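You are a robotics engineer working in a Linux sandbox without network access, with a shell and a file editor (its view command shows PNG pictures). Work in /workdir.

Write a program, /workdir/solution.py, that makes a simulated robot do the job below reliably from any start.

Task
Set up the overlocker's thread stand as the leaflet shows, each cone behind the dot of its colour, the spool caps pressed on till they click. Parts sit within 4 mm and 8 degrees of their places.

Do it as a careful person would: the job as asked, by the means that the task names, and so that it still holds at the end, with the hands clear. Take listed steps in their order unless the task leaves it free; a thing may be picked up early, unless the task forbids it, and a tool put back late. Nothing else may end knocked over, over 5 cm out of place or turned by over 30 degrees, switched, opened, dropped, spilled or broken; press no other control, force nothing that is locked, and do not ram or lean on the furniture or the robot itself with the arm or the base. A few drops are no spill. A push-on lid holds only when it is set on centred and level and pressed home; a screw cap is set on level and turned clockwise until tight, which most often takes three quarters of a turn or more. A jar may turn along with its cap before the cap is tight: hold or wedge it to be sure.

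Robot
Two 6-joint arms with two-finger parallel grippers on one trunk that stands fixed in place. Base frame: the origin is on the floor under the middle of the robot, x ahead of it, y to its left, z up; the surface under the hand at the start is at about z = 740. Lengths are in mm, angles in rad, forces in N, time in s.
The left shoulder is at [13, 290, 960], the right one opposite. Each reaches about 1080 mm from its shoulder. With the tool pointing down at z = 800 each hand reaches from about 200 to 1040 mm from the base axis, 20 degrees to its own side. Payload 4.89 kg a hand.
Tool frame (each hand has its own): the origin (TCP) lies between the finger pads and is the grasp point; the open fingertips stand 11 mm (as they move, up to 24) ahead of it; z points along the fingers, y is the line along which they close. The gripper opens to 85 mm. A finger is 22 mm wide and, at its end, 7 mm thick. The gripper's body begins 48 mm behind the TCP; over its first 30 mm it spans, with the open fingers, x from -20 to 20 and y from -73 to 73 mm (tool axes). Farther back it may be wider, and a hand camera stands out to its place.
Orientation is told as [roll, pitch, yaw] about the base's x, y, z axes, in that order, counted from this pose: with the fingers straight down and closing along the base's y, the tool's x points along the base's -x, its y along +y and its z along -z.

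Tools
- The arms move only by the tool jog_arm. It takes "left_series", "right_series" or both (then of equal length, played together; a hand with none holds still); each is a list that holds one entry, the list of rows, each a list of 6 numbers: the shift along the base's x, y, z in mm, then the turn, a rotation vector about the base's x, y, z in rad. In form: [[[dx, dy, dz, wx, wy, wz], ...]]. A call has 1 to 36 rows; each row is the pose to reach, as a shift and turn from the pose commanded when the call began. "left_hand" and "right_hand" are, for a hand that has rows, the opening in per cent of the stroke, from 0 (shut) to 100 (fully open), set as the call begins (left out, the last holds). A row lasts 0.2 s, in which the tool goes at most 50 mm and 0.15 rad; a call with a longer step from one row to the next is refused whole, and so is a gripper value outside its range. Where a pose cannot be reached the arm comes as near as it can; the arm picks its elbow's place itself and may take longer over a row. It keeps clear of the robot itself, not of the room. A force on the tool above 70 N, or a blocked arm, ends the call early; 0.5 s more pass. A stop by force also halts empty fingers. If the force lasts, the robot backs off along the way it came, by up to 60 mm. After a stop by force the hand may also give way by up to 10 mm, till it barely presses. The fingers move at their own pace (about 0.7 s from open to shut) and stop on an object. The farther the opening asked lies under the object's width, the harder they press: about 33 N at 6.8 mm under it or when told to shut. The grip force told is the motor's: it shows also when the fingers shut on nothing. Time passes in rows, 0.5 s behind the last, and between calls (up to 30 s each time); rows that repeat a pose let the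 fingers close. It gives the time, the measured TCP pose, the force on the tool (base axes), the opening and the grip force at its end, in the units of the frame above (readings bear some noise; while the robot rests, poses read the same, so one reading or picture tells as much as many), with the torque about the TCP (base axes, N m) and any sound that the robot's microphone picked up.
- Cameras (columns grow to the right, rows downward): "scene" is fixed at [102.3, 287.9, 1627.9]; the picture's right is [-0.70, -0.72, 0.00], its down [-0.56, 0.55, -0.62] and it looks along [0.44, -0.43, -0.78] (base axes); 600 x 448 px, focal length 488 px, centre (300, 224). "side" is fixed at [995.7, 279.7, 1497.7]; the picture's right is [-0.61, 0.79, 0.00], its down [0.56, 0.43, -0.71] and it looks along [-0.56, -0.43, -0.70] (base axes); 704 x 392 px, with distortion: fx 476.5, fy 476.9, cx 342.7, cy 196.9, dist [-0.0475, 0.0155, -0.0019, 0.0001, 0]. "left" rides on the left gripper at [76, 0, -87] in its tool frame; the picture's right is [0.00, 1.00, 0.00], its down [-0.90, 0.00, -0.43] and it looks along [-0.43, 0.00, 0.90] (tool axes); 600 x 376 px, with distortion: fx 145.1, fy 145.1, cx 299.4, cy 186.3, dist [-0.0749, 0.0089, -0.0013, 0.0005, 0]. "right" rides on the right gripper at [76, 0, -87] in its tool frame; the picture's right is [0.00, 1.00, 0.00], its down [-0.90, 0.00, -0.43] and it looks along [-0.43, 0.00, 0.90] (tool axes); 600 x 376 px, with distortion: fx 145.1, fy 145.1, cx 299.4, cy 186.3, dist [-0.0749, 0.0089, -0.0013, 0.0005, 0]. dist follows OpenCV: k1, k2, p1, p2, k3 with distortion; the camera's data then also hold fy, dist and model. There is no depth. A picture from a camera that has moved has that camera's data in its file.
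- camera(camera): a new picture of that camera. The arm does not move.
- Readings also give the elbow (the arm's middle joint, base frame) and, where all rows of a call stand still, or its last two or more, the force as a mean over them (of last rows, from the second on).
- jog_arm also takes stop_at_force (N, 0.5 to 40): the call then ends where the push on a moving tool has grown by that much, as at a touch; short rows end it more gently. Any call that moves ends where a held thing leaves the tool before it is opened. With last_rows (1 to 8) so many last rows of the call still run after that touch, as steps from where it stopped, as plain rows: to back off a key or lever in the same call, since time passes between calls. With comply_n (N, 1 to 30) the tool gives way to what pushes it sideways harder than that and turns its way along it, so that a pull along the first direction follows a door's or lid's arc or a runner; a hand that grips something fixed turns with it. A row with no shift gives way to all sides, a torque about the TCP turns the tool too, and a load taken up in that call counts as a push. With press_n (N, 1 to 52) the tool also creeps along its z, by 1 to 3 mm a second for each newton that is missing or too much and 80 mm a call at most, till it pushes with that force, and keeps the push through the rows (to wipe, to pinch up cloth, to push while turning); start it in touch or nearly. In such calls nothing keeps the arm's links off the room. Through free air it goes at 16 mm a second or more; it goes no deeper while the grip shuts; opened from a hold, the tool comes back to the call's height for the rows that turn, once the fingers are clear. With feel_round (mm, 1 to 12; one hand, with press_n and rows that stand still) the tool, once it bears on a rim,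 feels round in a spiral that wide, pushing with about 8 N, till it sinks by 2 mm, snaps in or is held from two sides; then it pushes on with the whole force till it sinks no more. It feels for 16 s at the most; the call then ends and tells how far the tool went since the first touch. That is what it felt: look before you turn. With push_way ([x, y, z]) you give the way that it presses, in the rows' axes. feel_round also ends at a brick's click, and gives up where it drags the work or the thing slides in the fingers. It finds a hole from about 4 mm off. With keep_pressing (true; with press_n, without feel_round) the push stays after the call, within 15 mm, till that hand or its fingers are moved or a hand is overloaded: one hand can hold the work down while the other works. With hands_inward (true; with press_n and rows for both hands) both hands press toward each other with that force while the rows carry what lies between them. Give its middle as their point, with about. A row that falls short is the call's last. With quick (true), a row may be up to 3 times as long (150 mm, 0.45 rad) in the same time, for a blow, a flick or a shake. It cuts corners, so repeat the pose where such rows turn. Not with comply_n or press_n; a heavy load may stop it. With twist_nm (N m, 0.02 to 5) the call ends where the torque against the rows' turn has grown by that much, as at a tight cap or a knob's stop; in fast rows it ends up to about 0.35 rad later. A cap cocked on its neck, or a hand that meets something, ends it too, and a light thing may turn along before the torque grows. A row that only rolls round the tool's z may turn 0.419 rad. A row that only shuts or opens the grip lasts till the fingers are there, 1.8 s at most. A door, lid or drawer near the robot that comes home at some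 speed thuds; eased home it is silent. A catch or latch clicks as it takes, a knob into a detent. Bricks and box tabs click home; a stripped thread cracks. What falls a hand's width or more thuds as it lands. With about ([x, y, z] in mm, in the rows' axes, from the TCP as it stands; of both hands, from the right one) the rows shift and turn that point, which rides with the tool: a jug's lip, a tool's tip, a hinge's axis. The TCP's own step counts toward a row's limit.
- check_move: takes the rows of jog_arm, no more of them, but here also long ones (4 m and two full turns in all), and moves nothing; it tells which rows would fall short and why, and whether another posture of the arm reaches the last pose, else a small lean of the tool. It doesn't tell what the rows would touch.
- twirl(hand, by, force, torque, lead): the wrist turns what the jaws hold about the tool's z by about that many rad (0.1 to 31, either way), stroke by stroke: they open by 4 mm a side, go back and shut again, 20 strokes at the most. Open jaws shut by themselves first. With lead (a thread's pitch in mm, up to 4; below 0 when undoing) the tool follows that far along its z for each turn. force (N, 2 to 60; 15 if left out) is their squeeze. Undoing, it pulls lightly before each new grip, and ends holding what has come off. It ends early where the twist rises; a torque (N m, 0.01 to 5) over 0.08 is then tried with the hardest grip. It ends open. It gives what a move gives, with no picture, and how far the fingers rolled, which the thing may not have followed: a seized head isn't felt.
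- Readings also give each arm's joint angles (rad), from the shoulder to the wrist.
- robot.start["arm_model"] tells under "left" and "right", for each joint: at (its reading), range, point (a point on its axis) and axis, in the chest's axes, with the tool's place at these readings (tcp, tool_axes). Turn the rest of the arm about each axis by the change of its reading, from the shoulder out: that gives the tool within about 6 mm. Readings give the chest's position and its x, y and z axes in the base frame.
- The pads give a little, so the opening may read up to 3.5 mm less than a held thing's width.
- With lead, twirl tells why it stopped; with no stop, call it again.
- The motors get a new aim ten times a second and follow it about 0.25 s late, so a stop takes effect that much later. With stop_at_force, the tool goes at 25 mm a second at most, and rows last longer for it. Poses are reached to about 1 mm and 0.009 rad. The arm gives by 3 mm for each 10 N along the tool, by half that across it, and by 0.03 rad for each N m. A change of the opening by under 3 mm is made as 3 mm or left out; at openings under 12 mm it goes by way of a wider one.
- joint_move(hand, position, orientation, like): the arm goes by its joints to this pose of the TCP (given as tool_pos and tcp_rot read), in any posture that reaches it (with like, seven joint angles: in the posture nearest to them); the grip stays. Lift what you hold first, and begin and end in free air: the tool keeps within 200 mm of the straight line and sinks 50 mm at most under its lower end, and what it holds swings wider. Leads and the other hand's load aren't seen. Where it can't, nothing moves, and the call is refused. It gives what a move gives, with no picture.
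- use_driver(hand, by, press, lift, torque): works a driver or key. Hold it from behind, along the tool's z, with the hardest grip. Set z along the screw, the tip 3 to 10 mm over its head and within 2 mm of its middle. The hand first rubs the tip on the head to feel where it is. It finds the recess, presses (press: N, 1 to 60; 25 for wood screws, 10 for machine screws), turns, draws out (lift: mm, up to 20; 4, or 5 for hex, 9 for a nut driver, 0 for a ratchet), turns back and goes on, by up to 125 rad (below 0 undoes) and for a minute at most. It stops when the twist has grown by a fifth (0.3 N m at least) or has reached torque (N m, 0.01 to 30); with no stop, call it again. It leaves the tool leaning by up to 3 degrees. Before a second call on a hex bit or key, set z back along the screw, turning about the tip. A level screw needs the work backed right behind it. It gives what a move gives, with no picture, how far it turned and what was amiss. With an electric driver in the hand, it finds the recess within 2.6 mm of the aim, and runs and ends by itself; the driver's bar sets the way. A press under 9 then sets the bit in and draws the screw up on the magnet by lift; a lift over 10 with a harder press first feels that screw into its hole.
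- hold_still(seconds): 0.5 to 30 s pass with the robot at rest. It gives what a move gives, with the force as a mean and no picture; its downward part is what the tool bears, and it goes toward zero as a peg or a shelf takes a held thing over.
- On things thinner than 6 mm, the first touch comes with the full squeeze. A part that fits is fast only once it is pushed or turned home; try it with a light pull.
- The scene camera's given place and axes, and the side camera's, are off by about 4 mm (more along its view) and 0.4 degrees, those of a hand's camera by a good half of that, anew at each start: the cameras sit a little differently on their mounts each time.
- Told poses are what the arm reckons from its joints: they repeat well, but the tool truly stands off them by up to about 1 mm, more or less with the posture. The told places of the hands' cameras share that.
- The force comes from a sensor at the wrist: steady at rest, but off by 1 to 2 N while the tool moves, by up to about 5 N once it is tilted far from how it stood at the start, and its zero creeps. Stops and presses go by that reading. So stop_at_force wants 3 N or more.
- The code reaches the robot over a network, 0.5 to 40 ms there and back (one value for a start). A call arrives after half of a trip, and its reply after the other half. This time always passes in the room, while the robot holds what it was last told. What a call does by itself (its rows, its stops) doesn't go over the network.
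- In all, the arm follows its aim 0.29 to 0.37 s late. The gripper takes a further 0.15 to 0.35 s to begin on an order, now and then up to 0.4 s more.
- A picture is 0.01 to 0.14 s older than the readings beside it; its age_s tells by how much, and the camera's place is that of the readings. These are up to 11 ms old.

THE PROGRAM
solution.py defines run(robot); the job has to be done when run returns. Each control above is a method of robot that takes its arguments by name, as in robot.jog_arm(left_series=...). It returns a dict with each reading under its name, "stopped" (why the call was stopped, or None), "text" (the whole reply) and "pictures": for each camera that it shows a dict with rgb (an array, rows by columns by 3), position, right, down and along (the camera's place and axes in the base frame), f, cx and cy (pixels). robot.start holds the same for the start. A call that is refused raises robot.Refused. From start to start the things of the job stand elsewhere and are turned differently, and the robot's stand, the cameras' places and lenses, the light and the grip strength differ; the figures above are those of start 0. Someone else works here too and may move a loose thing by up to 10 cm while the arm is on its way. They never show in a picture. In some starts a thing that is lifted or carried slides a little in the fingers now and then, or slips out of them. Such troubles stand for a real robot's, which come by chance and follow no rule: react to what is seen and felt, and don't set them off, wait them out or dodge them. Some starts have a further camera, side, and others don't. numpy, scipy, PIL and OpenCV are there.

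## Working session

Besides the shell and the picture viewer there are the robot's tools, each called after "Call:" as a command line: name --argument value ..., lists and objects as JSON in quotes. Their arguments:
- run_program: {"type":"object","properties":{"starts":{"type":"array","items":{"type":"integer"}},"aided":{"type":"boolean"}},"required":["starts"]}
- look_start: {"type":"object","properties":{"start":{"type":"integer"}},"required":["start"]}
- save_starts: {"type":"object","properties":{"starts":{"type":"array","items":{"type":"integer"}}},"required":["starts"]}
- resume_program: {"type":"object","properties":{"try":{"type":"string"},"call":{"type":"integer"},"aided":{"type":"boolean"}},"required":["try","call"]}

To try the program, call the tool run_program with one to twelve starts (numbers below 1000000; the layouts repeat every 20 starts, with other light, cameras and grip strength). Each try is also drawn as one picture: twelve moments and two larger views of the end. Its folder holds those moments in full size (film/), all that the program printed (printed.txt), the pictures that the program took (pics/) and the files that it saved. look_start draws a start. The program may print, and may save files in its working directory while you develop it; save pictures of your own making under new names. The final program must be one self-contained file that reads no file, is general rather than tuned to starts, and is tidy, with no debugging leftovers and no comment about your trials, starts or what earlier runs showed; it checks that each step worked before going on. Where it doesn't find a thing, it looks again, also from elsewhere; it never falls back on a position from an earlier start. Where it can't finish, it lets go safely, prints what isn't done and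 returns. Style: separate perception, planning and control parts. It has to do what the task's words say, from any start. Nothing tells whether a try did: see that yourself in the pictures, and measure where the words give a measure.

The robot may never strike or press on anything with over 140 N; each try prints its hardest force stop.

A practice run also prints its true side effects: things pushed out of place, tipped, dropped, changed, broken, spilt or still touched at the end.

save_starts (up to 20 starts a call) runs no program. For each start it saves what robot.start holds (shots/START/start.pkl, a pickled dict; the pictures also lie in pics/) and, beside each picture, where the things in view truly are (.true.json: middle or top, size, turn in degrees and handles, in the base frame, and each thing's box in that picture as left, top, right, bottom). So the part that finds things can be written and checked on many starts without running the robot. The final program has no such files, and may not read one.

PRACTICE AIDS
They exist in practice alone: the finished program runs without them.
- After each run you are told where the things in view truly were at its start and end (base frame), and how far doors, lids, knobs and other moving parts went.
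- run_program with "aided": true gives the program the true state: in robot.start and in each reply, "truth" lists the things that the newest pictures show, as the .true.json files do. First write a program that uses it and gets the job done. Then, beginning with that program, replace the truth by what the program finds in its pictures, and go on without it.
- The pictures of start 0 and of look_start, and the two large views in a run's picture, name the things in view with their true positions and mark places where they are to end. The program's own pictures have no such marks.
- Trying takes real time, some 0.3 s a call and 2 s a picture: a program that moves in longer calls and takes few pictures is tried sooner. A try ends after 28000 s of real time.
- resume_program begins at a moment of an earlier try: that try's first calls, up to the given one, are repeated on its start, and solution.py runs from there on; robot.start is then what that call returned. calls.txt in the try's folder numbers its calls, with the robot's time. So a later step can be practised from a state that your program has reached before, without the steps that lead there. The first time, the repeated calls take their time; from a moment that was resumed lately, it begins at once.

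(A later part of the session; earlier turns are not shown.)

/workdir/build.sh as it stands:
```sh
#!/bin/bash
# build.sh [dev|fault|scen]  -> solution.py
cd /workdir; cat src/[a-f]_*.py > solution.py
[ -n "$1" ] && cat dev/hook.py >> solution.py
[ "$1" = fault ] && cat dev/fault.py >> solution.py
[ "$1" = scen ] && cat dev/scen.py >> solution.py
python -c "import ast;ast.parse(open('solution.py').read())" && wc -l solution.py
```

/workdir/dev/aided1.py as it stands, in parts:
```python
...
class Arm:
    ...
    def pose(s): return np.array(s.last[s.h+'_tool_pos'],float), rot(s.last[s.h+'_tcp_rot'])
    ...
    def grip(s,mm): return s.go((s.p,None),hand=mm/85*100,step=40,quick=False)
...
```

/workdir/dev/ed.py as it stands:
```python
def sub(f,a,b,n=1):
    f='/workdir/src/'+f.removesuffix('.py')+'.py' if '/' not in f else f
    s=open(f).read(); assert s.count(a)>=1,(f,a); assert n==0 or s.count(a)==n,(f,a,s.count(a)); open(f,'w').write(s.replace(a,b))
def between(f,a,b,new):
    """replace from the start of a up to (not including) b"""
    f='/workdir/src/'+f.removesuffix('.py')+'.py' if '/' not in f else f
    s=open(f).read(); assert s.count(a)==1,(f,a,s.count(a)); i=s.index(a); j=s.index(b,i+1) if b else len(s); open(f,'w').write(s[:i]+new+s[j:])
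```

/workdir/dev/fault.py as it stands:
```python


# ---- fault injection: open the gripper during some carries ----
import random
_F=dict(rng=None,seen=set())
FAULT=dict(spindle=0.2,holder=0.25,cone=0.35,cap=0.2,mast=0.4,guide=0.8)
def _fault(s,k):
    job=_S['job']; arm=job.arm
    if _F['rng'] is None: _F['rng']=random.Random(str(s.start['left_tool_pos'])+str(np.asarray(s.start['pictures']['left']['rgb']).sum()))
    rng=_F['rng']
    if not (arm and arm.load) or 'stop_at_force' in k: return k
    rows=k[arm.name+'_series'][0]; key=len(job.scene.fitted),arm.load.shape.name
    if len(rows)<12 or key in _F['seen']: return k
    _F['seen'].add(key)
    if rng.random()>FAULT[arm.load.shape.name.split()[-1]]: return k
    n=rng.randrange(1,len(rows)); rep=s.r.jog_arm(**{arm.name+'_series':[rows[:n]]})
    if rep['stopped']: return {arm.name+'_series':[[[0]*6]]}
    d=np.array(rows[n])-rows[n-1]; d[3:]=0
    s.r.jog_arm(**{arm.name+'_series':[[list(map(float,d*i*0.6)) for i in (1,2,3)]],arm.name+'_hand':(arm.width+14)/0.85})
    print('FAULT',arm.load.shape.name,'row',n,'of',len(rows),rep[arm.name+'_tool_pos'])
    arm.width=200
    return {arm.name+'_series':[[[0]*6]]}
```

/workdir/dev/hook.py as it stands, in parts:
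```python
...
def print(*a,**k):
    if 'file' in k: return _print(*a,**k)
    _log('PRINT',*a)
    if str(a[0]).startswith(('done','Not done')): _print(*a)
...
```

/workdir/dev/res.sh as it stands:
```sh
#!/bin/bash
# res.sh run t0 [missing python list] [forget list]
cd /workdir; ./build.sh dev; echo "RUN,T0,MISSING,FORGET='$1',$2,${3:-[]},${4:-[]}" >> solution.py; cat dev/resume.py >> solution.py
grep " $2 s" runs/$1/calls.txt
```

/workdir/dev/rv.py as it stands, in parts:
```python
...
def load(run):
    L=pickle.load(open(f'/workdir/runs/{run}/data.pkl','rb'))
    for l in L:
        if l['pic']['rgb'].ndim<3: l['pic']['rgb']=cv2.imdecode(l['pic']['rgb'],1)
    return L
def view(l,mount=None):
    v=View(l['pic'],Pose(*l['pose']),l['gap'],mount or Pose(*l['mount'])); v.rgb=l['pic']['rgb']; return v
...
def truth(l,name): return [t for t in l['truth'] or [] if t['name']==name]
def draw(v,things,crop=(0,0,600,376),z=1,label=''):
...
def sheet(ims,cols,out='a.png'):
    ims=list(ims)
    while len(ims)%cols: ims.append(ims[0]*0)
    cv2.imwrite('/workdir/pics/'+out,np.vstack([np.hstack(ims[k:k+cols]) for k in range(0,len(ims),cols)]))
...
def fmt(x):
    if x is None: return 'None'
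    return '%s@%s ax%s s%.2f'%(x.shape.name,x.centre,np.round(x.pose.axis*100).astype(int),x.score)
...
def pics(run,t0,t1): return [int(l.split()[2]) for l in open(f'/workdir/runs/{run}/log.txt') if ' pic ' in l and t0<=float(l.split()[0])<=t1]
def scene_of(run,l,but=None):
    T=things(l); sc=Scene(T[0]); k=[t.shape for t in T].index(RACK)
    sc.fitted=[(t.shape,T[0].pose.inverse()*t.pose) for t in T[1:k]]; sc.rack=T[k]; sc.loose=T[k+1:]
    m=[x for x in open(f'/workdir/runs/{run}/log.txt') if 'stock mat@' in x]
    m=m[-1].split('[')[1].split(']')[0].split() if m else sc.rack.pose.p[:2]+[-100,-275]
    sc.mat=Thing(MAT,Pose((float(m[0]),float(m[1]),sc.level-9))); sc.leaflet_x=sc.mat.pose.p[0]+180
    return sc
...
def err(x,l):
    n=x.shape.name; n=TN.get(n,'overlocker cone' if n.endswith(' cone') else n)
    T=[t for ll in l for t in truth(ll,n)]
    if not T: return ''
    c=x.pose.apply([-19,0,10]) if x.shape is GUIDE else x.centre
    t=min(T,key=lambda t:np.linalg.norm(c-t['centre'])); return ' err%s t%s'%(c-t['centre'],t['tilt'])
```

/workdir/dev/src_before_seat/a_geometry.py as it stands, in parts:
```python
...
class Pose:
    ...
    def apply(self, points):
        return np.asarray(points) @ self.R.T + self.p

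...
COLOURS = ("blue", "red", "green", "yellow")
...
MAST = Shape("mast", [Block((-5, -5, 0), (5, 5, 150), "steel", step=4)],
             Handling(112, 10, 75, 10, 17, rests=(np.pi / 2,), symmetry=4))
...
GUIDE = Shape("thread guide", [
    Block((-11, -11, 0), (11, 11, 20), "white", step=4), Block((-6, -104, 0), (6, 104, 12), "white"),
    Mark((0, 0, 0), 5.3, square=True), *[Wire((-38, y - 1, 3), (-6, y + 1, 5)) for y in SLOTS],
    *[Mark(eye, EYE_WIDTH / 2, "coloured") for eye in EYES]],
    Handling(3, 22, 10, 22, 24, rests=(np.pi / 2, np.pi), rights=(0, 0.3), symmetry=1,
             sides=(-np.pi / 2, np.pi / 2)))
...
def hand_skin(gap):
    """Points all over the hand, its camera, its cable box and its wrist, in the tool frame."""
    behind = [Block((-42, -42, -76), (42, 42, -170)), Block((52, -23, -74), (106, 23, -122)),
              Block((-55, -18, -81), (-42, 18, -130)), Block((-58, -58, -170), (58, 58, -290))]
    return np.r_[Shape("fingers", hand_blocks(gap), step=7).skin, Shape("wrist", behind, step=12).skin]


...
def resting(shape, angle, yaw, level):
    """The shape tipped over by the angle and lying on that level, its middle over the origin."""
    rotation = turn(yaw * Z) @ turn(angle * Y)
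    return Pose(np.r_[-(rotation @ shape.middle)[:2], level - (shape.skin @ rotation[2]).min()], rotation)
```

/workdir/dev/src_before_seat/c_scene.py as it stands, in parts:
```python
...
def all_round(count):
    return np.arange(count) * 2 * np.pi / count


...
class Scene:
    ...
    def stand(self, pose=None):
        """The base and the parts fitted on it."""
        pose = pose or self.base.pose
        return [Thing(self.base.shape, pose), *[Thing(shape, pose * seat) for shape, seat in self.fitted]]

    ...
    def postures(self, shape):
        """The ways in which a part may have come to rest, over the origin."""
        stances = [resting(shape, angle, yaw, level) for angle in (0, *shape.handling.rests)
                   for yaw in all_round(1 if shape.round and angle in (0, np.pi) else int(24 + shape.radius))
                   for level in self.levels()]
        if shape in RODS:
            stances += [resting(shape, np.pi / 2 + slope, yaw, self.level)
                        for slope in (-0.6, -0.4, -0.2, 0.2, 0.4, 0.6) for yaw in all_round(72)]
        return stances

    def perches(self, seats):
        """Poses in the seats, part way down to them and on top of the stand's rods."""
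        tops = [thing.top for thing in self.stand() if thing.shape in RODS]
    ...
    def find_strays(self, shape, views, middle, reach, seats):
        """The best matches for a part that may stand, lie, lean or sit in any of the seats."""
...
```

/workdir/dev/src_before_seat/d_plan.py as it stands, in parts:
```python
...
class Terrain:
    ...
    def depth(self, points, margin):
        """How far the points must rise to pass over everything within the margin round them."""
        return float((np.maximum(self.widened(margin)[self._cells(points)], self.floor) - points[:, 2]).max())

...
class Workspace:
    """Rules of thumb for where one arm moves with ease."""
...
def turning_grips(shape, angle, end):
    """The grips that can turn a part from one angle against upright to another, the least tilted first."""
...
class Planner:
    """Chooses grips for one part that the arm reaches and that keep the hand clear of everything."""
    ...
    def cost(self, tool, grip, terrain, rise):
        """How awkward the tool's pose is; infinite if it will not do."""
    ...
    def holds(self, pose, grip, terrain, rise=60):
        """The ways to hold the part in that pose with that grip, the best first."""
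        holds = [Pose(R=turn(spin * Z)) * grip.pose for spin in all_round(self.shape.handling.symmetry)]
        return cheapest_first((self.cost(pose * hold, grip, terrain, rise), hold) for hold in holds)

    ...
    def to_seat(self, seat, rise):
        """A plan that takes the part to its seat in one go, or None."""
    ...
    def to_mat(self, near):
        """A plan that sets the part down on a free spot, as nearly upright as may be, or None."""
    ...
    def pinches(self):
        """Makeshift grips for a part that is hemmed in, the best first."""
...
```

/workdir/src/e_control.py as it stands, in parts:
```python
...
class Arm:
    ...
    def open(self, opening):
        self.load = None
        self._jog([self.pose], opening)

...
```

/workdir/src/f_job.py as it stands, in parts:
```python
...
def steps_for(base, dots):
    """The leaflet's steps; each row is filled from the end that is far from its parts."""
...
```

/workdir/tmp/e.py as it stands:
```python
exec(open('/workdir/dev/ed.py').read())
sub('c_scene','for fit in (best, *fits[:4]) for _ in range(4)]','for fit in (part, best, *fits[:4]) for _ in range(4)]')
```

```bash
cd /workdir; awk '$1<=330' runs/053_start2023/log.txt | grep -v " pic " | cut -c1-230 | head -50
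```

```text
242.5    jog l 6 [486.8, -9.6, 875.6] [0.003, 0.002, -1.578] F [0.4, 0.1, -0.4] gap 9.7 
242.5 measure_load [View, spindle@[487.   -9.6 842.3] ax[  0   0 100] s0.00 (err [ 0.   2.4 22.3] tilt 10)] -> spindle@[487.   -9.6 842.3] ax[  0   0 100] s0.00 (err [ 0.   2.4 22.3] tilt 10) cpu0.0
242.5 follow_base True base@[494.9 -41.4 762.2] ax[  0   0 100] s0.84 (err [-0.1 -1.4  1.2] tilt 0)
244.2    jog l 4 [487.8, -11.4, 873.9] [0.002, -0.014, -1.569] F [-0.5, -3.7, 16.2] gap 10.0 
245.7    jog l 4 [487.4, -9.9, 865.8] [0.002, 0.0, -1.569] F [0.3, -4.6, 17.5] gap 9.7 
247.2    jog l 4 [487.1, -9.2, 865.1] [0.001, 0.003, -1.569] F [1.4, -4.2, 16.9] gap 9.7 
248.7    jog l 4 [487.1, -8.8, 864.7] [-0.002, 0.003, -1.578] F [2.1, -2.4, 13.6] gap 9.7 
249.8    jog l 2 [484.8, -7.4, 883.0] [-0.012, 0.012, -1.578] F [0.5, -0.1, -0.8] gap 9.7 
251.4    jog l 4 [487.2, -8.6, 890.9] [-0.009, 0.005, -1.578] F [0.3, -0.3, -1.1] gap 9.7 
251.4 landing  -> None cpu0.7
251.4 landing  -> None cpu0.5
251.4 landing  -> [P[ 0.  0. 81.] z[   0    0 -100] y[  0 100   0], P[ 415.6 -151.3  754.4] z[-84   0  54] y[   0 -100    0]] cpu0.1
260.4    jog l 34 [347.4, -151.2, 834.6] [0.012, 0.998, -3.136] F [-0.9, -0.4, -0.8] gap 9.7 
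264.0    jog l 16 [347.5, -151.0, 797.6] [0.012, 0.998, -3.136] F [-2.0, 0.3, -1.9] gap 9.7 ["stopped in row 15 (left hand): the force on the tool changed by as much as was asked; the commanded pose now lies on the row's line, as 
265.5    jog l 1 [347.5, -150.9, 797.7] [0.012, 0.998, -3.136] F [-1.9, 0.2, -1.7] gap 26.7 
266.9    jog l 3 [347.5, -151.1, 844.2] [0.012, 0.998, -3.136] F [-2.2, -0.3, -1.6] gap 26.7 
266.9 set_down [P[ 0.  0. 81.] z[   0    0 -100] y[  0 100   0], P[ 415.6 -151.3  754.4] z[-84   0  54] y[   0 -100    0], 27] -> None cpu0.1
266.9   ! attempt the spindle has shifted in the fingers
266.9 PRINT spindle at +32 mm along the base: the spindle has shifted in the fingers
268.2    jog l 1 [347.5, -151.1, 844.3] [0.012, 0.998, -3.136] F [-2.0, -0.1, -1.8] gap 48.9 
269.5    jog l 3 [347.5, -150.8, 900.1] [0.012, 0.998, -3.138] F [-1.8, -0.1, -1.5] gap 48.9 
269.5    check left hand would fall short: row 6, 7, 8, 9, 10 (row 6: joint 6 at its end (1 is at the shoulder); short by 13.0 mm and 2.618 rad; another posture of the arm reaches the last pose)
277.0    jog l 33 [477.8, -120.0, 927.9] [-0.004, 0.0, -0.524] F [0.1, -0.3, 0.1] gap 85.3 
279.9    jog l 10 [508.1, -221.6, 927.3] [0.0, 0.002, 0.002] F [0.3, 0.6, 0.1] gap 85.3 
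283.0    jog l 11 [388.5, -151.5, 926.6] [0.0, 0.002, 0.002] F [0.6, -0.4, -0.6] gap 85.3 
283.0 follow_base True base@[494.7 -41.6 762.2] ax[  0   0 100] s0.87 (err [-0.3 -1.6  1.2] tilt 0)
283.0 find_pushed  -> P[544.3 233.  750. ] z[  0   0 100] y[  0 100   0] cpu1.0
283.0 find_strays  -> [spindle@[ 379.6 -151.2  755.2] ax[-100   -2    0] s0.51 (err [ 0.6 -0.2  1.2] tilt 90), spindle@[ 376.3 -156.8  779.8] ax[-87  10 -48] s0.16 (err [-2.7 -5.8 25.8] tilt 90)] cpu6.0
293.3    jog l 12 [395.5, -151.3, 867.6] [0.005, -0.6, -0.002] F [-1.5, -0.2, -1.2] gap 60.5 
299.6    jog l 27 [379.9, -166.8, 866.5] [0.0, -0.6, -1.569] F [-0.5, 0.4, 0.5] gap 60.5 
303.3    jog l 14 [379.2, -227.4, 846.3] [-0.002, -0.003, -1.569] F [0.1, 0.1, 0.5] gap 60.5 
303.3 examine  -> spindle@[ 380.9 -151.6  755.8] ax[-100   -1    0] s0.49 (err [ 1.9 -0.6  1.8] tilt 90) cpu0.4
303.3 locate [spindle] -> spindle@[ 380.9 -151.6  755.8] ax[-100   -1    0] s0.49 (err [ 1.9 -0.6  1.8] tilt 90) cpu8.2
306.8    jog l 11 [381.1, -227.0, 852.2] [-0.002, -0.003, -1.569] F [0.1, -0.2, 0.0] gap 27.3 
306.8 measure [spindle@[ 380.9 -151.7  755.2] ax[-100   -1    0] s0.44 (err [ 1.9 -0.7  1.2] tilt 90), [View], 4] -> True cpu0.1
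306.8 to_seat  -> Plan lean -0.79 above True w 10 give 3.5 spot None cpu0.0
312.4    jog l 23 [346.9, -153.2, 816.2] [0.007, -0.783, 0.002] F [-1.4, -1.2, -1.2] gap 27.3 
312.4 measure [spindle@[ 380.9 -151.6  755.3] ax[-100   -1    0] s0.48 (err [ 1.9 -0.6  1.3] tilt 90), [View, View], 1.50] -> True cpu0.1
314.1    jog l 4 [347.3, -151.0, 815.7] [-0.004, -0.787, 0.009] F [-0.7, -0.9, -0.7] gap 27.3 
315.7    jog l 4 [347.5, -152.3, 816.4] [0.009, -0.784, 0.002] F [-1.7, -0.7, -0.6] gap 27.3 
318.2    jog l 9 [347.7, -152.2, 776.1] [0.009, -0.784, 0.002] F [-1.2, -0.2, -0.4] gap 27.3 
318.2 measure [spindle@[ 381.  -152.3  755.2] ax[-100    1    0] s0.51 (err [ 2.  -1.3  1.2] tilt 90), [View, View, View], 1.50] -> True cpu0.1
319.9    jog l 1 [347.7, -152.2, 776.1] [0.009, -0.784, 0.002] F [-1.0, 0.0, -0.7] gap 10.0 
321.3    jog l 3 [347.5, -152.4, 791.1] [0.009, -0.784, 0.002] F [-1.3, -0.1, -1.7] gap 10.0 
321.3 pick [spindle@[ 381.  -152.3  755.2] ax[-100    1    0] s0.51 (err [  2.   -0.3 -13.8] tilt 90), Plan lean -0.79 above True w 10 give 3.5 spot None, View] -> None cpu0.4
329.3    jog l 36 [456.7, -15.8, 873.9] [0.133, 0.776, -2.95] F [-2.0, -0.7, -0.9] gap 10.0 
```

```bash
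cd /workdir; python - <<'E'
exec(open('dev/ed.py').read())
sub('c_scene','''                        for slope in (-0.6, -0.4, -0.2, 0.2, 0.4, 0.6) for yaw in all_round(72)]
''','''                        for slope in (-0.6, -0.4, -0.2, 0.2, 0.4, 0.6) for yaw in all_round(72)]
        if shape is GUIDE:      # it is long enough to stay on top of the row of caps
            top = max(thing.top[2] for thing in self.stand() if thing.shape is not MAST)
            stances += [resting(shape, 0, self.base.pose.yaw + swing, top) for swing in np.arange(-5, 6) / 20]
''')
E
cat > tmp/t614.py <<'E'
exec(open('/workdir/dev/rv.py').read())
run='050_start614'; L=load(run); idx=pics(run,957,971); print(idx)
V=[view(L[i]) for i in idx]; sc=scene_of(run,L[idx[-1]])
seat=sc.base.pose*steps_for(sc.base,COLOURS)[-1].seat
t=time.time(); F=sc.find_strays(GUIDE,V,(560,-56),(170,220),[seat]); print(time.time()-t)
for f in F: print(fmt(f),err(f,[L[i] for i in idx]))
print(truth(L[idx[0]],'thread guide'))
sheet([draw(v,F[:1],(150,20,450,280),2,i) for v,i in zip(V,idx)],3)
if F:
    part=F[0]; sc.loose=[part]
    for root,side in (((60,420,960),1),((60,-420,960),-1)):
        p=Planner(sc,Workspace(root,side),lambda *a:True,part).to_seat(seat,46); print(p and (p.grip.lean,p.grip.width))
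E
python tmp/t614.py
```

```text
[148, 149, 150]
12.324604034423828
thread guide@[565.3 -54.6 868.9] ax[  1   0 100] s0.61  err[ 0.3 -0.8 -0. ] t0
[{'name': 'thread guide', 'centre': [546.0, -54.0, 869.0], 'size': [208.0, 61.0, 20.0], 'yaw': -89.0, 'tilt': 0, 'foot_top_z': [859.0, 879.0]}]
None
None
```

View /workdir/pics/a.png

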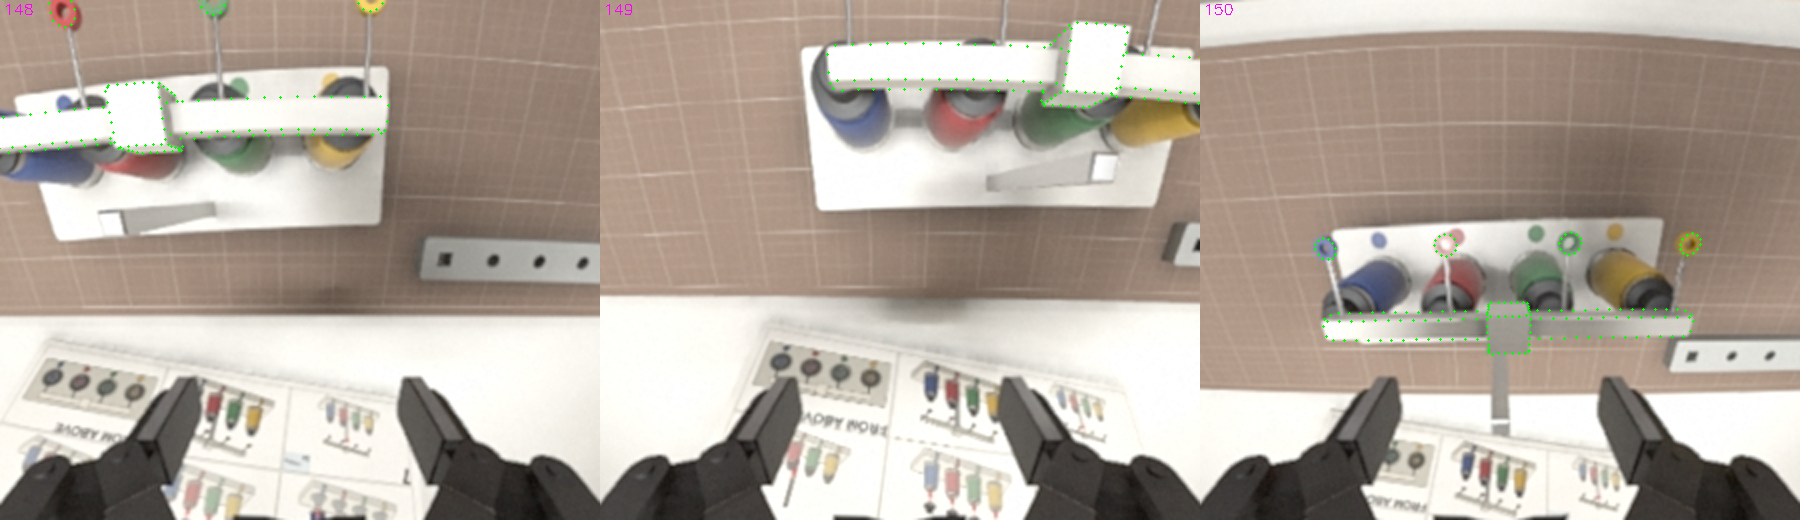

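```bash
cd /workdir; cat >> tmp/t614.py <<'E'
P=Planner(sc,Workspace((60,-420,960),-1),lambda *a:True,part)
for g in [g for g in turning_grips(GUIDE,part.tilt,0) if g.from_above][:12]:
    tool=part.pose*g.pose; skin=tool.apply(np.r_[hand_skin(g.width),hand_skin(g.opening)])
    print('%.2f'%g.lean,g.opening,tool.p,'depth %.1f'%P.around.depth(skin,2),P.cost(tool,g,P.around,60),len(P.holds(seat,g,P.elsewhere,46)))
print([ (round(g.width),g.opening,(part.pose*g.pose).p) for g in P.pinches()[:5]]); p=P.to_mat(part.centre); print(p and (p.grip.width,p.spot.p))
E
python tmp/t614.py | tail -15
```

```text
None
0.00 46 [565.4 -54.7 885.6] depth 33.6 inf 1
0.00 46 [565.4 -54.7 885.6] depth 33.6 inf 1
-0.20 46 [565.4 -57.  887.3] depth 33.8 inf 1
-0.20 46 [565.4 -52.4 887.3] depth 31.7 inf 1
0.20 46 [565.4 -52.4 887.3] depth 31.7 inf 1
0.20 46 [565.4 -57.  887.3] depth 33.8 inf 1
-0.39 46 [565.4 -59.2 888. ] depth 34.3 inf 1
-0.39 46 [565.4 -50.2 888. ] depth 30.1 inf 1
0.39 46 [565.4 -50.2 888. ] depth 30.1 inf 1
0.39 46 [565.4 -59.2 888. ] depth 34.3 inf 1
-0.59 46 [565.5 -61.2 887.7] depth 35.2 inf 1
-0.59 46 [565.4 -48.2 887.7] depth 32.2 inf 1
[(12, 26, array([ 565.8, -125.1,  882.7])), (12, 26, array([564.7,  15.9, 883.7])), (53, 67, array([544.6,  -7.6, 878.8])), (55, 69, array([ 544.3, -101.6,  879.2])), (12, 26, array([ 565.8, -129.6,  879.3]))]
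(12, array([435.5, -54.3, 748.7]))
```

```bash
cd /workdir; t=$(grep " pic 148" runs/050_start614/log.txt | cut -d' ' -f1); dev/res.sh 050_start614 $t "[('thread guide',(560,-56,900))]"
```

```text
2428 solution.py
583 964.1 s jog_arm
584 964.1 s camera
```

Call:
resume_program --try "050_start614" --call 584 --aided true

```text
start 614: the program ran to its end; ended at 1102 s after 66 calls; force stops 0; side effects: none; picture: runs/054_start614/film.png
truly, at the start (base frame, mm): thread stand base middle [570.0, -60.0, 761.0], turned -88.0 degrees; spindle middle [648.0, 320.0, 797.0], turned -90.0 degrees; cone holder middle [540.0, -403.0, 762.0], turned -122.0 degrees; overlocker cone middle [447.0, 166.0, 782.0], turned -90.0 degrees; spindle middle [647.0, 275.0, 797.0], turned -90.0 degrees; cone holder middle [406.0, -391.0, 762.0], turned 41.0 degrees; overlocker cone middle [573.0, 249.0, 782.0], turned -59.0 degrees; spindle middle [647.0, 230.0, 797.0], turned -90.0 degrees; cone holder middle [377.0, -286.0, 760.0], turned -176.0 degrees; overlocker cone middle [547.0, 156.0, 782.0], turned -90.0 degrees; spindle middle [647.0, 185.0, 797.0], turned -90.0 degrees; cone holder middle [702.0, -381.0, 762.0], turned -5.0 degrees; overlocker cone middle [438.0, 251.0, 782.0], turned -47.0 degrees; square mast middle [647.0, 140.0, 824.0], turned -90.0 degrees; thread guide middle [451.0, -44.0, 759.0], turned -90.0 degrees; spool cap middle [600.0, -245.0, 760.0], turned -90.0 degrees
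truly, at the end (base frame, mm): thread stand base middle [570.0, -60.0, 761.0], turned -88.0 degrees; cone holder middle [563.0, -92.0, 786.0], turned -106.0 degrees; overlocker cone middle [558.0, 37.0, 810.0], turned -91.0 degrees; spindle middle [563.0, -92.0, 803.0], turned -103.0 degrees; cone holder middle [559.0, 36.0, 786.0], turned 10.0 degrees; overlocker cone middle [561.0, -28.0, 810.0], turned -58.0 degrees; spindle middle [561.0, -28.0, 803.0], turned -90.0 degrees; cone holder middle [565.0, -156.0, 786.0], turned -116.0 degrees; overlocker cone middle [564.0, -92.0, 810.0], turned -90.0 degrees; spindle middle [559.0, 36.0, 803.0], turned -149.0 degrees; cone holder middle [561.0, -28.0, 786.0], turned 71.0 degrees; overlocker cone middle [564.0, -156.0, 810.0], turned -47.0 degrees; square mast middle [605.0, -58.0, 830.0], turned -88.0 degrees; thread guide middle [586.0, -59.0, 899.0], turned -88.0 degrees; spool cap middle [564.0, -156.0, 848.0], turned 23.0 degrees; spool cap middle [561.0, -28.0, 848.0], turned -120.0 degrees
done 18/18 clock 1102 cpu 44 calls 66 pics 18 taps {}
```

```bash
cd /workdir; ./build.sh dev
```

```text
2428 solution.py
```

Call:
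run_program --starts '[700,701,702,703,704,705,706,707,708,709]' --aided true

```text
start 700: the program ran to its end; ended at 823 s after 495 calls; force stops 0; side effects: none; picture: runs/055_start700/film.png
truly, at the start (base frame, mm): thread stand base middle [545.0, -140.0, 761.0], turned -90.0 degrees; spindle middle [595.0, 225.0, 797.0], turned -90.0 degrees; cone holder middle [338.0, -417.0, 762.0], turned -74.0 degrees; overlocker cone middle [395.0, 70.0, 782.0], turned -90.0 degrees; spindle middle [595.0, 180.0, 797.0], turned -90.0 degrees; cone holder middle [450.0, -508.0, 762.0], turned 163.0 degrees; overlocker cone middle [485.0, 150.0, 782.0], turned -90.0 degrees; spindle middle [595.0, 135.0, 797.0], turned -90.0 degrees; cone holder middle [636.0, -490.0, 762.0], turned -180.0 degrees; overlocker cone middle [495.0, 60.0, 782.0], turned -90.0 degrees; spindle middle [595.0, 90.0, 797.0], turned -90.0 degrees; cone holder middle [442.0, -374.0, 762.0], turned -170.0 degrees; overlocker cone middle [395.0, 160.0, 782.0], turned -90.0 degrees; square mast middle [595.0, 45.0, 824.0], turned -90.0 degrees; thread guide middle [401.0, -140.0, 759.0], turned -90.0 degrees; spool cap middle [550.0, -340.0, 760.0], turned -90.0 degrees
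truly, at the end (base frame, mm): thread stand base middle [545.0, -140.0, 761.0], turned -90.0 degrees; spindle middle [537.0, -236.0, 803.0], turned -89.0 degrees; cone holder middle [538.0, -173.0, 786.0], turned -73.0 degrees; overlocker cone middle [538.0, -43.0, 810.0], turned -151.0 degrees; spindle middle [537.0, -172.0, 803.0], turned -90.0 degrees; cone holder middle [537.0, -44.0, 786.0], turned 177.0 degrees; overlocker cone middle [538.0, -108.0, 810.0], turned -90.0 degrees; spindle middle [537.0, -108.0, 803.0], turned -90.0 degrees; cone holder middle [537.0, -108.0, 786.0], turned 179.0 degrees; overlocker cone middle [537.0, -172.0, 810.0], turned -90.0 degrees; spindle middle [537.0, -44.0, 803.0], turned -90.0 degrees; cone holder middle [537.0, -236.0, 786.0], turned -155.0 degrees; overlocker cone middle [537.0, -236.0, 810.0], turned -90.0 degrees; square mast middle [581.0, -140.0, 830.0], turned -90.0 degrees; thread guide middle [562.0, -140.0, 899.0], turned -90.0 degrees; spool cap middle [537.0, -236.0, 848.0], turned -75.0 degrees
done 18/18 clock 823 cpu 89 calls 495 pics 128 taps {'spindle': 1}

start 701: the program ran to its end; ended at 679 s after 415 calls; force stops 0; side effects: none; picture: runs/055_start701/film.png
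truly, at the start (base frame, mm): thread stand base middle [445.0, -90.0, 761.0], turned -90.0 degrees; spindle middle [495.0, 275.0, 797.0], turned -90.0 degrees; cone holder middle [284.0, -304.0, 762.0], turned 149.0 degrees; overlocker cone middle [295.0, 120.0, 782.0], turned -90.0 degrees; spindle middle [495.0, 230.0, 797.0], turned -90.0 degrees; cone holder middle [236.0, -397.0, 762.0], turned 150.0 degrees; overlocker cone middle [385.0, 200.0, 782.0], turned -90.0 degrees; spindle middle [495.0, 185.0, 797.0], turned -90.0 degrees; cone holder middle [396.0, -389.0, 762.0], turned -1.0 degrees; overlocker cone middle [395.0, 110.0, 782.0], turned -90.0 degrees; spindle middle [495.0, 140.0, 797.0], turned -90.0 degrees; cone holder middle [526.0, -466.0, 762.0], turned 31.0 degrees; overlocker cone middle [295.0, 210.0, 782.0], turned -90.0 degrees; square mast middle [495.0, 95.0, 824.0], turned -90.0 degrees; thread guide middle [301.0, -90.0, 759.0], turned -90.0 degrees; spool cap middle [450.0, -290.0, 760.0], turned -90.0 degrees
truly, at the end (base frame, mm): thread stand base middle [445.0, -90.0, 761.0], turned -90.0 degrees; spindle middle [437.0, -186.0, 803.0], turned -90.0 degrees; cone holder middle [437.0, -186.0, 786.0], turned 163.0 degrees; overlocker cone middle [437.0, 7.0, 810.0], turned -90.0 degrees; spindle middle [437.0, -122.0, 803.0], turned -89.0 degrees; cone holder middle [437.0, -58.0, 786.0], turned -136.0 degrees; overlocker cone middle [438.0, -57.0, 810.0], turned -90.0 degrees; spindle middle [437.0, -58.0, 803.0], turned -90.0 degrees; cone holder middle [437.0, -122.0, 786.0], turned 13.0 degrees; overlocker cone middle [438.0, -122.0, 810.0], turned -90.0 degrees; spindle middle [437.0, 6.0, 803.0], turned -90.0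 degrees; cone holder middle [437.0, 7.0, 786.0], turned 45.0 degrees; overlocker cone middle [438.0, -186.0, 810.0], turned -90.0 degrees; square mast middle [481.0, -90.0, 830.0], turned -90.0 degrees; thread guide middle [462.0, -90.0, 899.0], turned -90.0 degrees; spool cap middle [437.0, -186.0, 848.0], turned -75.0 degrees
done 18/18 clock 679 cpu 59 calls 415 pics 105 taps {}

start 702: the program ran to its end; ended at 687 s after 407 calls; force stops 0; side effects: none; picture: runs/055_start702/film.png
truly, at the start (base frame, mm): thread stand base middle [434.0, -166.0, 761.0], turned -76.0 degrees; spindle middle [495.0, 225.0, 797.0], turned -90.0 degrees; cone holder middle [378.0, -396.0, 762.0], turned -72.0 degrees; overlocker cone middle [295.0, 70.0, 782.0], turned -90.0 degrees; spindle middle [495.0, 180.0, 797.0], turned -90.0 degrees; cone holder middle [260.0, -448.0, 762.0], turned -46.0 degrees; overlocker cone middle [376.0, 159.0, 782.0], turned -172.0 degrees; spindle middle [495.0, 135.0, 797.0], turned -90.0 degrees; cone holder middle [340.0, -497.0, 762.0], turned 18.0 degrees; overlocker cone middle [395.0, 60.0, 782.0], turned -90.0 degrees; spindle middle [495.0, 90.0, 797.0], turned -90.0 degrees; cone holder middle [502.0, -518.0, 762.0], turned -97.0 degrees; overlocker cone middle [295.0, 160.0, 782.0], turned -90.0 degrees; square mast middle [495.0, 45.0, 824.0], turned -90.0 degrees; thread guide middle [301.0, -140.0, 759.0], turned -90.0 degrees; spool cap middle [440.0, -353.0, 760.0], turned 87.0 degrees
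truly, at the end (base frame, mm): thread stand base middle [434.0, -166.0, 761.0], turned -76.0 degrees; spindle middle [449.0, -261.0, 803.0], turned -92.0 degrees; cone holder middle [449.0, -262.0, 786.0], turned -57.0 degrees; overlocker cone middle [404.0, -74.0, 810.0], turned -91.0 degrees; spindle middle [434.0, -199.0, 803.0], turned -91.0 degrees; overlocker cone middle [419.0, -137.0, 810.0], turned -171.0 degrees; spindle middle [418.0, -137.0, 803.0], turned -88.0 degrees; overlocker cone middle [434.0, -199.0, 810.0], turned -91.0 degrees; spindle middle [403.0, -75.0, 803.0], turned -92.0 degrees; cone holder middle [404.0, -74.0, 786.0], turned -83.0 degrees; overlocker cone middle [450.0, -261.0, 810.0], turned -91.0 degrees; square mast middle [469.0, -158.0, 830.0], turned -76.0 degrees; thread guide middle [451.0, -162.0, 899.0], turned -76.0 degrees; spool cap middle [449.0, -262.0, 848.0], turned 84.0 degrees; spool cap middle [418.0, -137.0, 848.0], turned -50.0 degrees; spool cap middle [434.0, -199.0, 848.0], turned -107.0 degrees
done 18/18 clock 687 cpu 60 calls 407 pics 103 taps {'spindle': 1}

start 703: the program ran to its end; ended at 661 s after 399 calls; force stops 0; side effects: none; picture: runs/055_start703/film.png
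truly, at the start (base frame, mm): thread stand base middle [495.0, -40.0, 761.0], turned -90.0 degrees; spindle middle [545.0, 325.0, 797.0], turned -90.0 degrees; cone holder middle [290.0, -307.0, 762.0], turned -179.0 degrees; overlocker cone middle [345.0, 170.0, 782.0], turned -90.0 degrees; spindle middle [545.0, 280.0, 797.0], turned -90.0 degrees; cone holder middle [549.0, -389.0, 762.0], turned -147.0 degrees; overlocker cone middle [470.0, 249.0, 782.0], turned -5.0 degrees; spindle middle [545.0, 235.0, 797.0], turned -90.0 degrees; cone holder middle [368.0, -247.0, 762.0], turned -12.0 degrees; overlocker cone middle [445.0, 160.0, 782.0], turned -90.0 degrees; spindle middle [545.0, 190.0, 797.0], turned -90.0 degrees; cone holder middle [396.0, -399.0, 762.0], turned -123.0 degrees; overlocker cone middle [330.0, 243.0, 782.0], turned 19.0 degrees; square mast middle [545.0, 145.0, 824.0], turned -90.0 degrees; thread guide middle [364.0, 19.0, 759.0], turned -90.0 degrees; spool cap middle [500.0, -240.0, 760.0], turned -90.0 degrees
truly, at the end (base frame, mm): thread stand base middle [495.0, -40.0, 761.0], turned -90.0 degrees; spindle middle [487.0, -135.0, 803.0], turned -90.0 degrees; overlocker cone middle [487.0, 57.0, 810.0], turned -89.0 degrees; spindle middle [487.0, -72.0, 803.0], turned -90.0 degrees; cone holder middle [487.0, -8.0, 786.0], turned -148.0 degrees; overlocker cone middle [487.0, -7.0, 810.0], turned -5.0 degrees; spindle middle [487.0, -8.0, 803.0], turned -90.0 degrees; cone holder middle [487.0, -135.0, 786.0], turned -12.0 degrees; overlocker cone middle [487.0, -71.0, 810.0], turned -89.0 degrees; spindle middle [487.0, 56.0, 803.0], turned -89.0 degrees; cone holder middle [487.0, 56.0, 786.0], turned -122.0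 degrees; overlocker cone middle [487.0, -135.0, 810.0], turned 18.0 degrees; square mast middle [531.0, -39.0, 830.0], turned -91.0 degrees; thread guide middle [511.0, -39.0, 899.0], turned -90.0 degrees; spool cap middle [487.0, -135.0, 848.0], turned -105.0 degrees; spool cap middle [487.0, -8.0, 848.0], turned -90.0 degrees
done 18/18 clock 661 cpu 62 calls 399 pics 102 taps {}

start 704: the program ran to its end; ended at 845 s after 506 calls; force stops 0; side effects: none; picture: runs/055_start704/film.png
truly, at the start (base frame, mm): thread stand base middle [495.0, -40.0, 761.0], turned -90.0 degrees; spindle middle [545.0, 325.0, 797.0], turned -90.0 degrees; cone holder middle [279.0, -253.0, 761.0], turned -57.0 degrees; overlocker cone middle [345.0, 170.0, 782.0], turned -90.0 degrees; spindle middle [545.0, 280.0, 797.0], turned -90.0 degrees; cone holder middle [376.0, -328.0, 762.0], turned -38.0 degrees; overlocker cone middle [464.0, 250.0, 782.0], turned 115.0 degrees; spindle middle [545.0, 235.0, 797.0], turned -90.0 degrees; cone holder middle [377.0, -254.0, 762.0], turned 159.0 degrees; overlocker cone middle [445.0, 160.0, 782.0], turned -90.0 degrees; spindle middle [545.0, 190.0, 797.0], turned -90.0 degrees; cone holder middle [485.0, -380.0, 762.0], turned -125.0 degrees; overlocker cone middle [330.0, 252.0, 782.0], turned -169.0 degrees; square mast middle [545.0, 145.0, 824.0], turned -90.0 degrees; thread guide middle [383.0, -33.0, 759.0], turned -98.0 degrees; spool cap middle [500.0, -240.0, 760.0], turned -90.0 degrees
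truly, at the end (base frame, mm): thread stand base middle [495.0, -40.0, 761.0], turned -90.0 degrees; spindle middle [487.0, -136.0, 803.0], turned -67.0 degrees; cone holder middle [487.0, -72.0, 786.0], turned 7.0 degrees; overlocker cone middle [488.0, 56.0, 810.0], turned -90.0 degrees; spindle middle [487.0, -72.0, 803.0], turned -90.0 degrees; cone holder middle [488.0, -8.0, 786.0], turned -53.0 degrees; overlocker cone middle [488.0, -8.0, 810.0], turned 115.0 degrees; spindle middle [487.0, -8.0, 803.0], turned -90.0 degrees; cone holder middle [488.0, -136.0, 786.0], turned 143.0 degrees; overlocker cone middle [488.0, -73.0, 810.0], turned -90.0 degrees; spindle middle [487.0, 56.0, 803.0], turned -90.0 degrees; cone holder middle [487.0, 56.0, 786.0], turned -155.0 degrees; overlocker cone middle [488.0, -136.0, 810.0], turned -169.0 degrees; square mast middle [531.0, -40.0, 830.0], turned -90.0 degrees; thread guide middle [512.0, -41.0, 899.0], turned -90.0 degrees; spool cap middle [487.0, -136.0, 848.0], turned -105.0 degrees
done 18/18 clock 845 cpu 81 calls 506 pics 119 taps {'spindle': 7, 'mast': 1}

start 705: the program ran to its end; ended at 704 s after 436 calls; force stops 0; side effects: none; picture: runs/055_start705/film.png
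truly, at the start (base frame, mm): thread stand base middle [545.0, -40.0, 761.0], turned -90.0 degrees; spindle middle [595.0, 325.0, 797.0], turned -90.0 degrees; cone holder middle [327.0, -301.0, 760.0], turned 73.0 degrees; overlocker cone middle [395.0, 170.0, 782.0], turned -90.0 degrees; spindle middle [595.0, 280.0, 797.0], turned -90.0 degrees; cone holder middle [606.0, -390.0, 762.0], turned 78.0 degrees; overlocker cone middle [482.0, 236.0, 782.0], turned 127.0 degrees; spindle middle [595.0, 235.0, 797.0], turned -90.0 degrees; cone holder middle [369.0, -386.0, 762.0], turned -26.0 degrees; overlocker cone middle [506.0, 145.0, 782.0], turned 43.0 degrees; spindle middle [595.0, 190.0, 797.0], turned -90.0 degrees; cone holder middle [497.0, -361.0, 762.0], turned 121.0 degrees; overlocker cone middle [395.0, 260.0, 782.0], turned -90.0 degrees; square mast middle [595.0, 145.0, 824.0], turned -90.0 degrees; thread guide middle [401.0, -40.0, 759.0], turned -90.0 degrees; spool cap middle [550.0, -240.0, 760.0], turned -90.0 degrees
truly, at the end (base frame, mm): thread stand base middle [545.0, -40.0, 761.0], turned -90.0 degrees; spindle middle [537.0, -136.0, 803.0], turned -90.0 degrees; cone holder middle [537.0, -71.0, 786.0], turned 162.0 degrees; overlocker cone middle [536.0, 57.0, 810.0], turned -90.0 degrees; spindle middle [537.0, -72.0, 803.0], turned -90.0 degrees; cone holder middle [537.0, -7.0, 786.0], turned 93.0 degrees; overlocker cone middle [537.0, -8.0, 810.0], turned 128.0 degrees; spindle middle [537.0, -8.0, 803.0], turned -90.0 degrees; cone holder middle [537.0, 57.0, 786.0], turned -9.0 degrees; overlocker cone middle [537.0, -71.0, 810.0], turned 74.0 degrees; spindle middle [537.0, 56.0, 803.0], turned -90.0 degrees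; cone holder middle [537.0, -136.0, 786.0], turned 120.0 degrees; overlocker cone middle [537.0, -135.0, 810.0], turned -90.0 degrees; square mast middle [581.0, -40.0, 830.0], turned -90.0 degrees; thread guide middle [561.0, -40.0, 899.0], turned -90.0 degrees; spool cap middle [537.0, -136.0, 848.0], turned -90.0 degrees
done 18/18 clock 704 cpu 70 calls 436 pics 111 taps {}

start 706: the program ran to its end; ended at 788 s after 456 calls; force stops 0; side effects: none; picture: runs/055_start706/film.png
truly, at the start (base frame, mm): thread stand base middle [745.0, 10.0, 761.0], turned -90.0 degrees; spindle middle [795.0, 375.0, 797.0], turned -90.0 degrees; cone holder middle [626.0, -205.0, 762.0], turned 141.0 degrees; overlocker cone middle [595.0, 220.0, 782.0], turned -90.0 degrees; spindle middle [795.0, 330.0, 797.0], turned -90.0 degrees; cone holder middle [606.0, -333.0, 762.0], turned -158.0 degrees; overlocker cone middle [705.0, 290.0, 782.0], turned 46.0 degrees; spindle middle [795.0, 285.0, 797.0], turned -90.0 degrees; cone holder middle [759.0, -356.0, 762.0], turned 139.0 degrees; overlocker cone middle [695.0, 210.0, 782.0], turned -90.0 degrees; spindle middle [795.0, 240.0, 797.0], turned -90.0 degrees; cone holder middle [524.0, -265.0, 759.0], turned 61.0 degrees; overlocker cone middle [595.0, 310.0, 782.0], turned -90.0 degrees; square mast middle [795.0, 195.0, 824.0], turned -90.0 degrees; thread guide middle [601.0, 10.0, 759.0], turned -90.0 degrees; spool cap middle [750.0, -190.0, 760.0], turned -90.0 degrees
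truly, at the end (base frame, mm): thread stand base middle [745.0, 10.0, 761.0], turned -90.0 degrees; spindle middle [737.0, -86.0, 803.0], turned -90.0 degrees; cone holder middle [737.0, -86.0, 786.0], turned 111.0 degrees; overlocker cone middle [738.0, 107.0, 810.0], turned -90.0 degrees; spindle middle [737.0, -22.0, 803.0], turned -90.0 degrees; overlocker cone middle [737.0, 43.0, 810.0], turned 45.0 degrees; spindle middle [737.0, 42.0, 803.0], turned -90.0 degrees; cone holder middle [738.0, 42.0, 786.0], turned 154.0 degrees; overlocker cone middle [737.0, -22.0, 810.0], turned -90.0 degrees; spindle middle [737.0, 106.0, 803.0], turned -90.0 degrees; overlocker cone middle [737.0, -86.0, 810.0], turned -90.0 degrees; square mast middle [781.0, 10.0, 830.0], turned -90.0 degrees; thread guide middle [762.0, 11.0, 899.0], turned -90.0 degrees; spool cap middle [737.0, -86.0, 848.0], turned -105.0 degrees; spool cap middle [737.0, 42.0, 848.0], turned -120.0 degrees; spool cap middle [737.0, -22.0, 848.0], turned -90.0 degrees
done 18/18 clock 788 cpu 80 calls 456 pics 117 taps {}

start 707: the program ran to its end; ended at 650 s after 393 calls; force stops 0; side effects: none; picture: runs/055_start707/film.png
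truly, at the start (base frame, mm): thread stand base middle [645.0, 10.0, 761.0], turned -90.0 degrees; spindle middle [695.0, 375.0, 797.0], turned -90.0 degrees; cone holder middle [558.0, -246.0, 762.0], turned 10.0 degrees; overlocker cone middle [495.0, 220.0, 782.0], turned -90.0 degrees; spindle middle [695.0, 330.0, 797.0], turned -90.0 degrees; cone holder middle [474.0, -257.0, 762.0], turned 100.0 degrees; overlocker cone middle [585.0, 300.0, 782.0], turned -90.0 degrees; spindle middle [695.0, 285.0, 797.0], turned -90.0 degrees; cone holder middle [738.0, -359.0, 762.0], turned -94.0 degrees; overlocker cone middle [595.0, 210.0, 782.0], turned -90.0 degrees; spindle middle [695.0, 240.0, 797.0], turned -90.0 degrees; cone holder middle [546.0, -367.0, 762.0], turned 169.0 degrees; overlocker cone middle [498.0, 324.0, 782.0], turned 8.0 degrees; square mast middle [695.0, 195.0, 824.0], turned -90.0 degrees; thread guide middle [501.0, 10.0, 759.0], turned -90.0 degrees; spool cap middle [650.0, -190.0, 760.0], turned -90.0 degrees
truly, at the end (base frame, mm): thread stand base middle [645.0, 10.0, 761.0], turned -90.0 degrees; spindle middle [637.0, -86.0, 803.0], turned -90.0 degrees; cone holder middle [638.0, -86.0, 786.0], turned 40.0 degrees; overlocker cone middle [637.0, 106.0, 810.0], turned -89.0 degrees; spindle middle [637.0, -22.0, 803.0], turned -106.0 degrees; overlocker cone middle [638.0, 42.0, 810.0], turned -90.0 degrees; spindle middle [637.0, 42.0, 803.0], turned -90.0 degrees; cone holder middle [638.0, 42.0, 786.0], turned -63.0 degrees; overlocker cone middle [637.0, -22.0, 810.0], turned -90.0 degrees; cone holder middle [637.0, 106.0, 786.0], turned -161.0 degrees; overlocker cone middle [638.0, -86.0, 810.0], turned 9.0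 degrees; square mast middle [681.0, 10.0, 830.0], turned -90.0 degrees; thread guide middle [662.0, 10.0, 899.0], turned -90.0 degrees; spool cap middle [638.0, -86.0, 848.0], turned -104.0 degrees; spool cap middle [637.0, 42.0, 848.0], turned -68.0 degrees; spool cap middle [637.0, -22.0, 848.0], turned -120.0 degrees
done 18/18 clock 650 cpu 62 calls 393 pics 102 taps {}

start 708: the program ran to its end; ended at 743 s after 462 calls; force stops 0; side effects: none; picture: runs/055_start708/film.png
truly, at the start (base frame, mm): thread stand base middle [495.0, -90.0, 761.0], turned -90.0 degrees; spindle middle [545.0, 275.0, 797.0], turned -90.0 degrees; cone holder middle [390.0, -449.0, 762.0], turned -28.0 degrees; overlocker cone middle [345.0, 120.0, 782.0], turned -90.0 degrees; spindle middle [545.0, 230.0, 797.0], turned -90.0 degrees; cone holder middle [292.0, -421.0, 762.0], turned -67.0 degrees; overlocker cone middle [452.0, 207.0, 782.0], turned -157.0 degrees; spindle middle [545.0, 185.0, 797.0], turned -90.0 degrees; cone holder middle [375.0, -302.0, 762.0], turned 20.0 degrees; overlocker cone middle [429.0, 94.0, 782.0], turned 168.0 degrees; spindle middle [545.0, 140.0, 797.0], turned -90.0 degrees; cone holder middle [465.0, -418.0, 762.0], turned 70.0 degrees; overlocker cone middle [345.0, 210.0, 782.0], turned -90.0 degrees; square mast middle [545.0, 95.0, 824.0], turned -90.0 degrees; thread guide middle [369.0, -64.0, 759.0], turned -81.0 degrees; spool cap middle [500.0, -290.0, 760.0], turned -90.0 degrees
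truly, at the end (base frame, mm): thread stand base middle [495.0, -90.0, 761.0], turned -90.0 degrees; spindle middle [487.0, -186.0, 803.0], turned -89.0 degrees; cone holder middle [487.0, -58.0, 786.0], turned 2.0 degrees; overlocker cone middle [488.0, 7.0, 810.0], turned -90.0 degrees; spindle middle [487.0, -122.0, 803.0], turned -73.0 degrees; cone holder middle [487.0, 6.0, 786.0], turned -57.0 degrees; overlocker cone middle [487.0, -57.0, 810.0], turned -158.0 degrees; spindle middle [487.0, -58.0, 803.0], turned -90.0 degrees; cone holder middle [487.0, -186.0, 786.0], turned 37.0 degrees; overlocker cone middle [487.0, -121.0, 810.0], turned 167.0 degrees; spindle middle [487.0, 6.0, 803.0], turned -90.0 degrees; cone holder middle [487.0, -122.0, 786.0], turned 97.0 degrees; overlocker cone middle [487.0, -185.0, 810.0], turned -65.0 degrees; square mast middle [531.0, -89.0, 830.0], turned -90.0 degrees; thread guide middle [511.0, -90.0, 899.0], turned -90.0 degrees; spool cap middle [487.0, -186.0, 848.0], turned -74.0 degrees
done 18/18 clock 744 cpu 82 calls 462 pics 119 taps {}

start 709: the program ran to its end; ended at 727 s after 439 calls; force stops 0; side effects: none; picture: runs/055_start709/film.png
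truly, at the start (base frame, mm): thread stand base middle [444.0, 53.0, 761.0], turned -90.0 degrees; spindle middle [492.0, 418.0, 797.0], turned -90.0 degrees; cone holder middle [274.0, -314.0, 762.0], turned 142.0 degrees; overlocker cone middle [287.0, 280.0, 782.0], turned -58.0 degrees; spindle middle [492.0, 373.0, 797.0], turned -90.0 degrees; cone holder middle [353.0, -317.0, 762.0], turned -20.0 degrees; overlocker cone middle [417.0, 344.0, 782.0], turned 100.0 degrees; spindle middle [493.0, 328.0, 797.0], turned -90.0 degrees; cone holder middle [439.0, -295.0, 762.0], turned 135.0 degrees; overlocker cone middle [393.0, 252.0, 782.0], turned -90.0 degrees; spindle middle [493.0, 283.0, 797.0], turned -90.0 degrees; cone holder middle [528.0, -309.0, 762.0], turned 141.0 degrees; overlocker cone middle [292.0, 352.0, 782.0], turned -90.0 degrees; square mast middle [493.0, 238.0, 824.0], turned -90.0 degrees; thread guide middle [300.0, 52.0, 759.0], turned -90.0 degrees; spool cap middle [450.0, -147.0, 760.0], turned -90.0 degrees
truly, at the end (base frame, mm): thread stand base middle [444.0, 53.0, 761.0], turned -90.0 degrees; spindle middle [436.0, -43.0, 803.0], turned -90.0 degrees; cone holder middle [436.0, 149.0, 786.0], turned 170.0 degrees; overlocker cone middle [435.0, 150.0, 810.0], turned -51.0 degrees; spindle middle [436.0, 20.0, 803.0], turned -88.0 degrees; cone holder middle [436.0, 85.0, 786.0], turned 8.0 degrees; overlocker cone middle [436.0, 86.0, 810.0], turned 100.0 degrees; spindle middle [436.0, 85.0, 803.0], turned -90.0 degrees; cone holder middle [437.0, -43.0, 786.0], turned 141.0 degrees; overlocker cone middle [436.0, 21.0, 810.0], turned -90.0 degrees; spindle middle [435.0, 149.0, 803.0], turned -90.0 degrees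; cone holder middle [436.0, 21.0, 786.0], turned 171.0 degrees; overlocker cone middle [436.0, -42.0, 810.0], turned -104.0 degrees; square mast middle [480.0, 53.0, 830.0], turned -90.0 degrees; thread guide middle [461.0, 53.0, 899.0], turned -90.0 degrees; spool cap middle [436.0, -43.0, 848.0], turned -75.0 degrees
done 18/18 clock 727 cpu 70 calls 439 pics 112 taps {}
```

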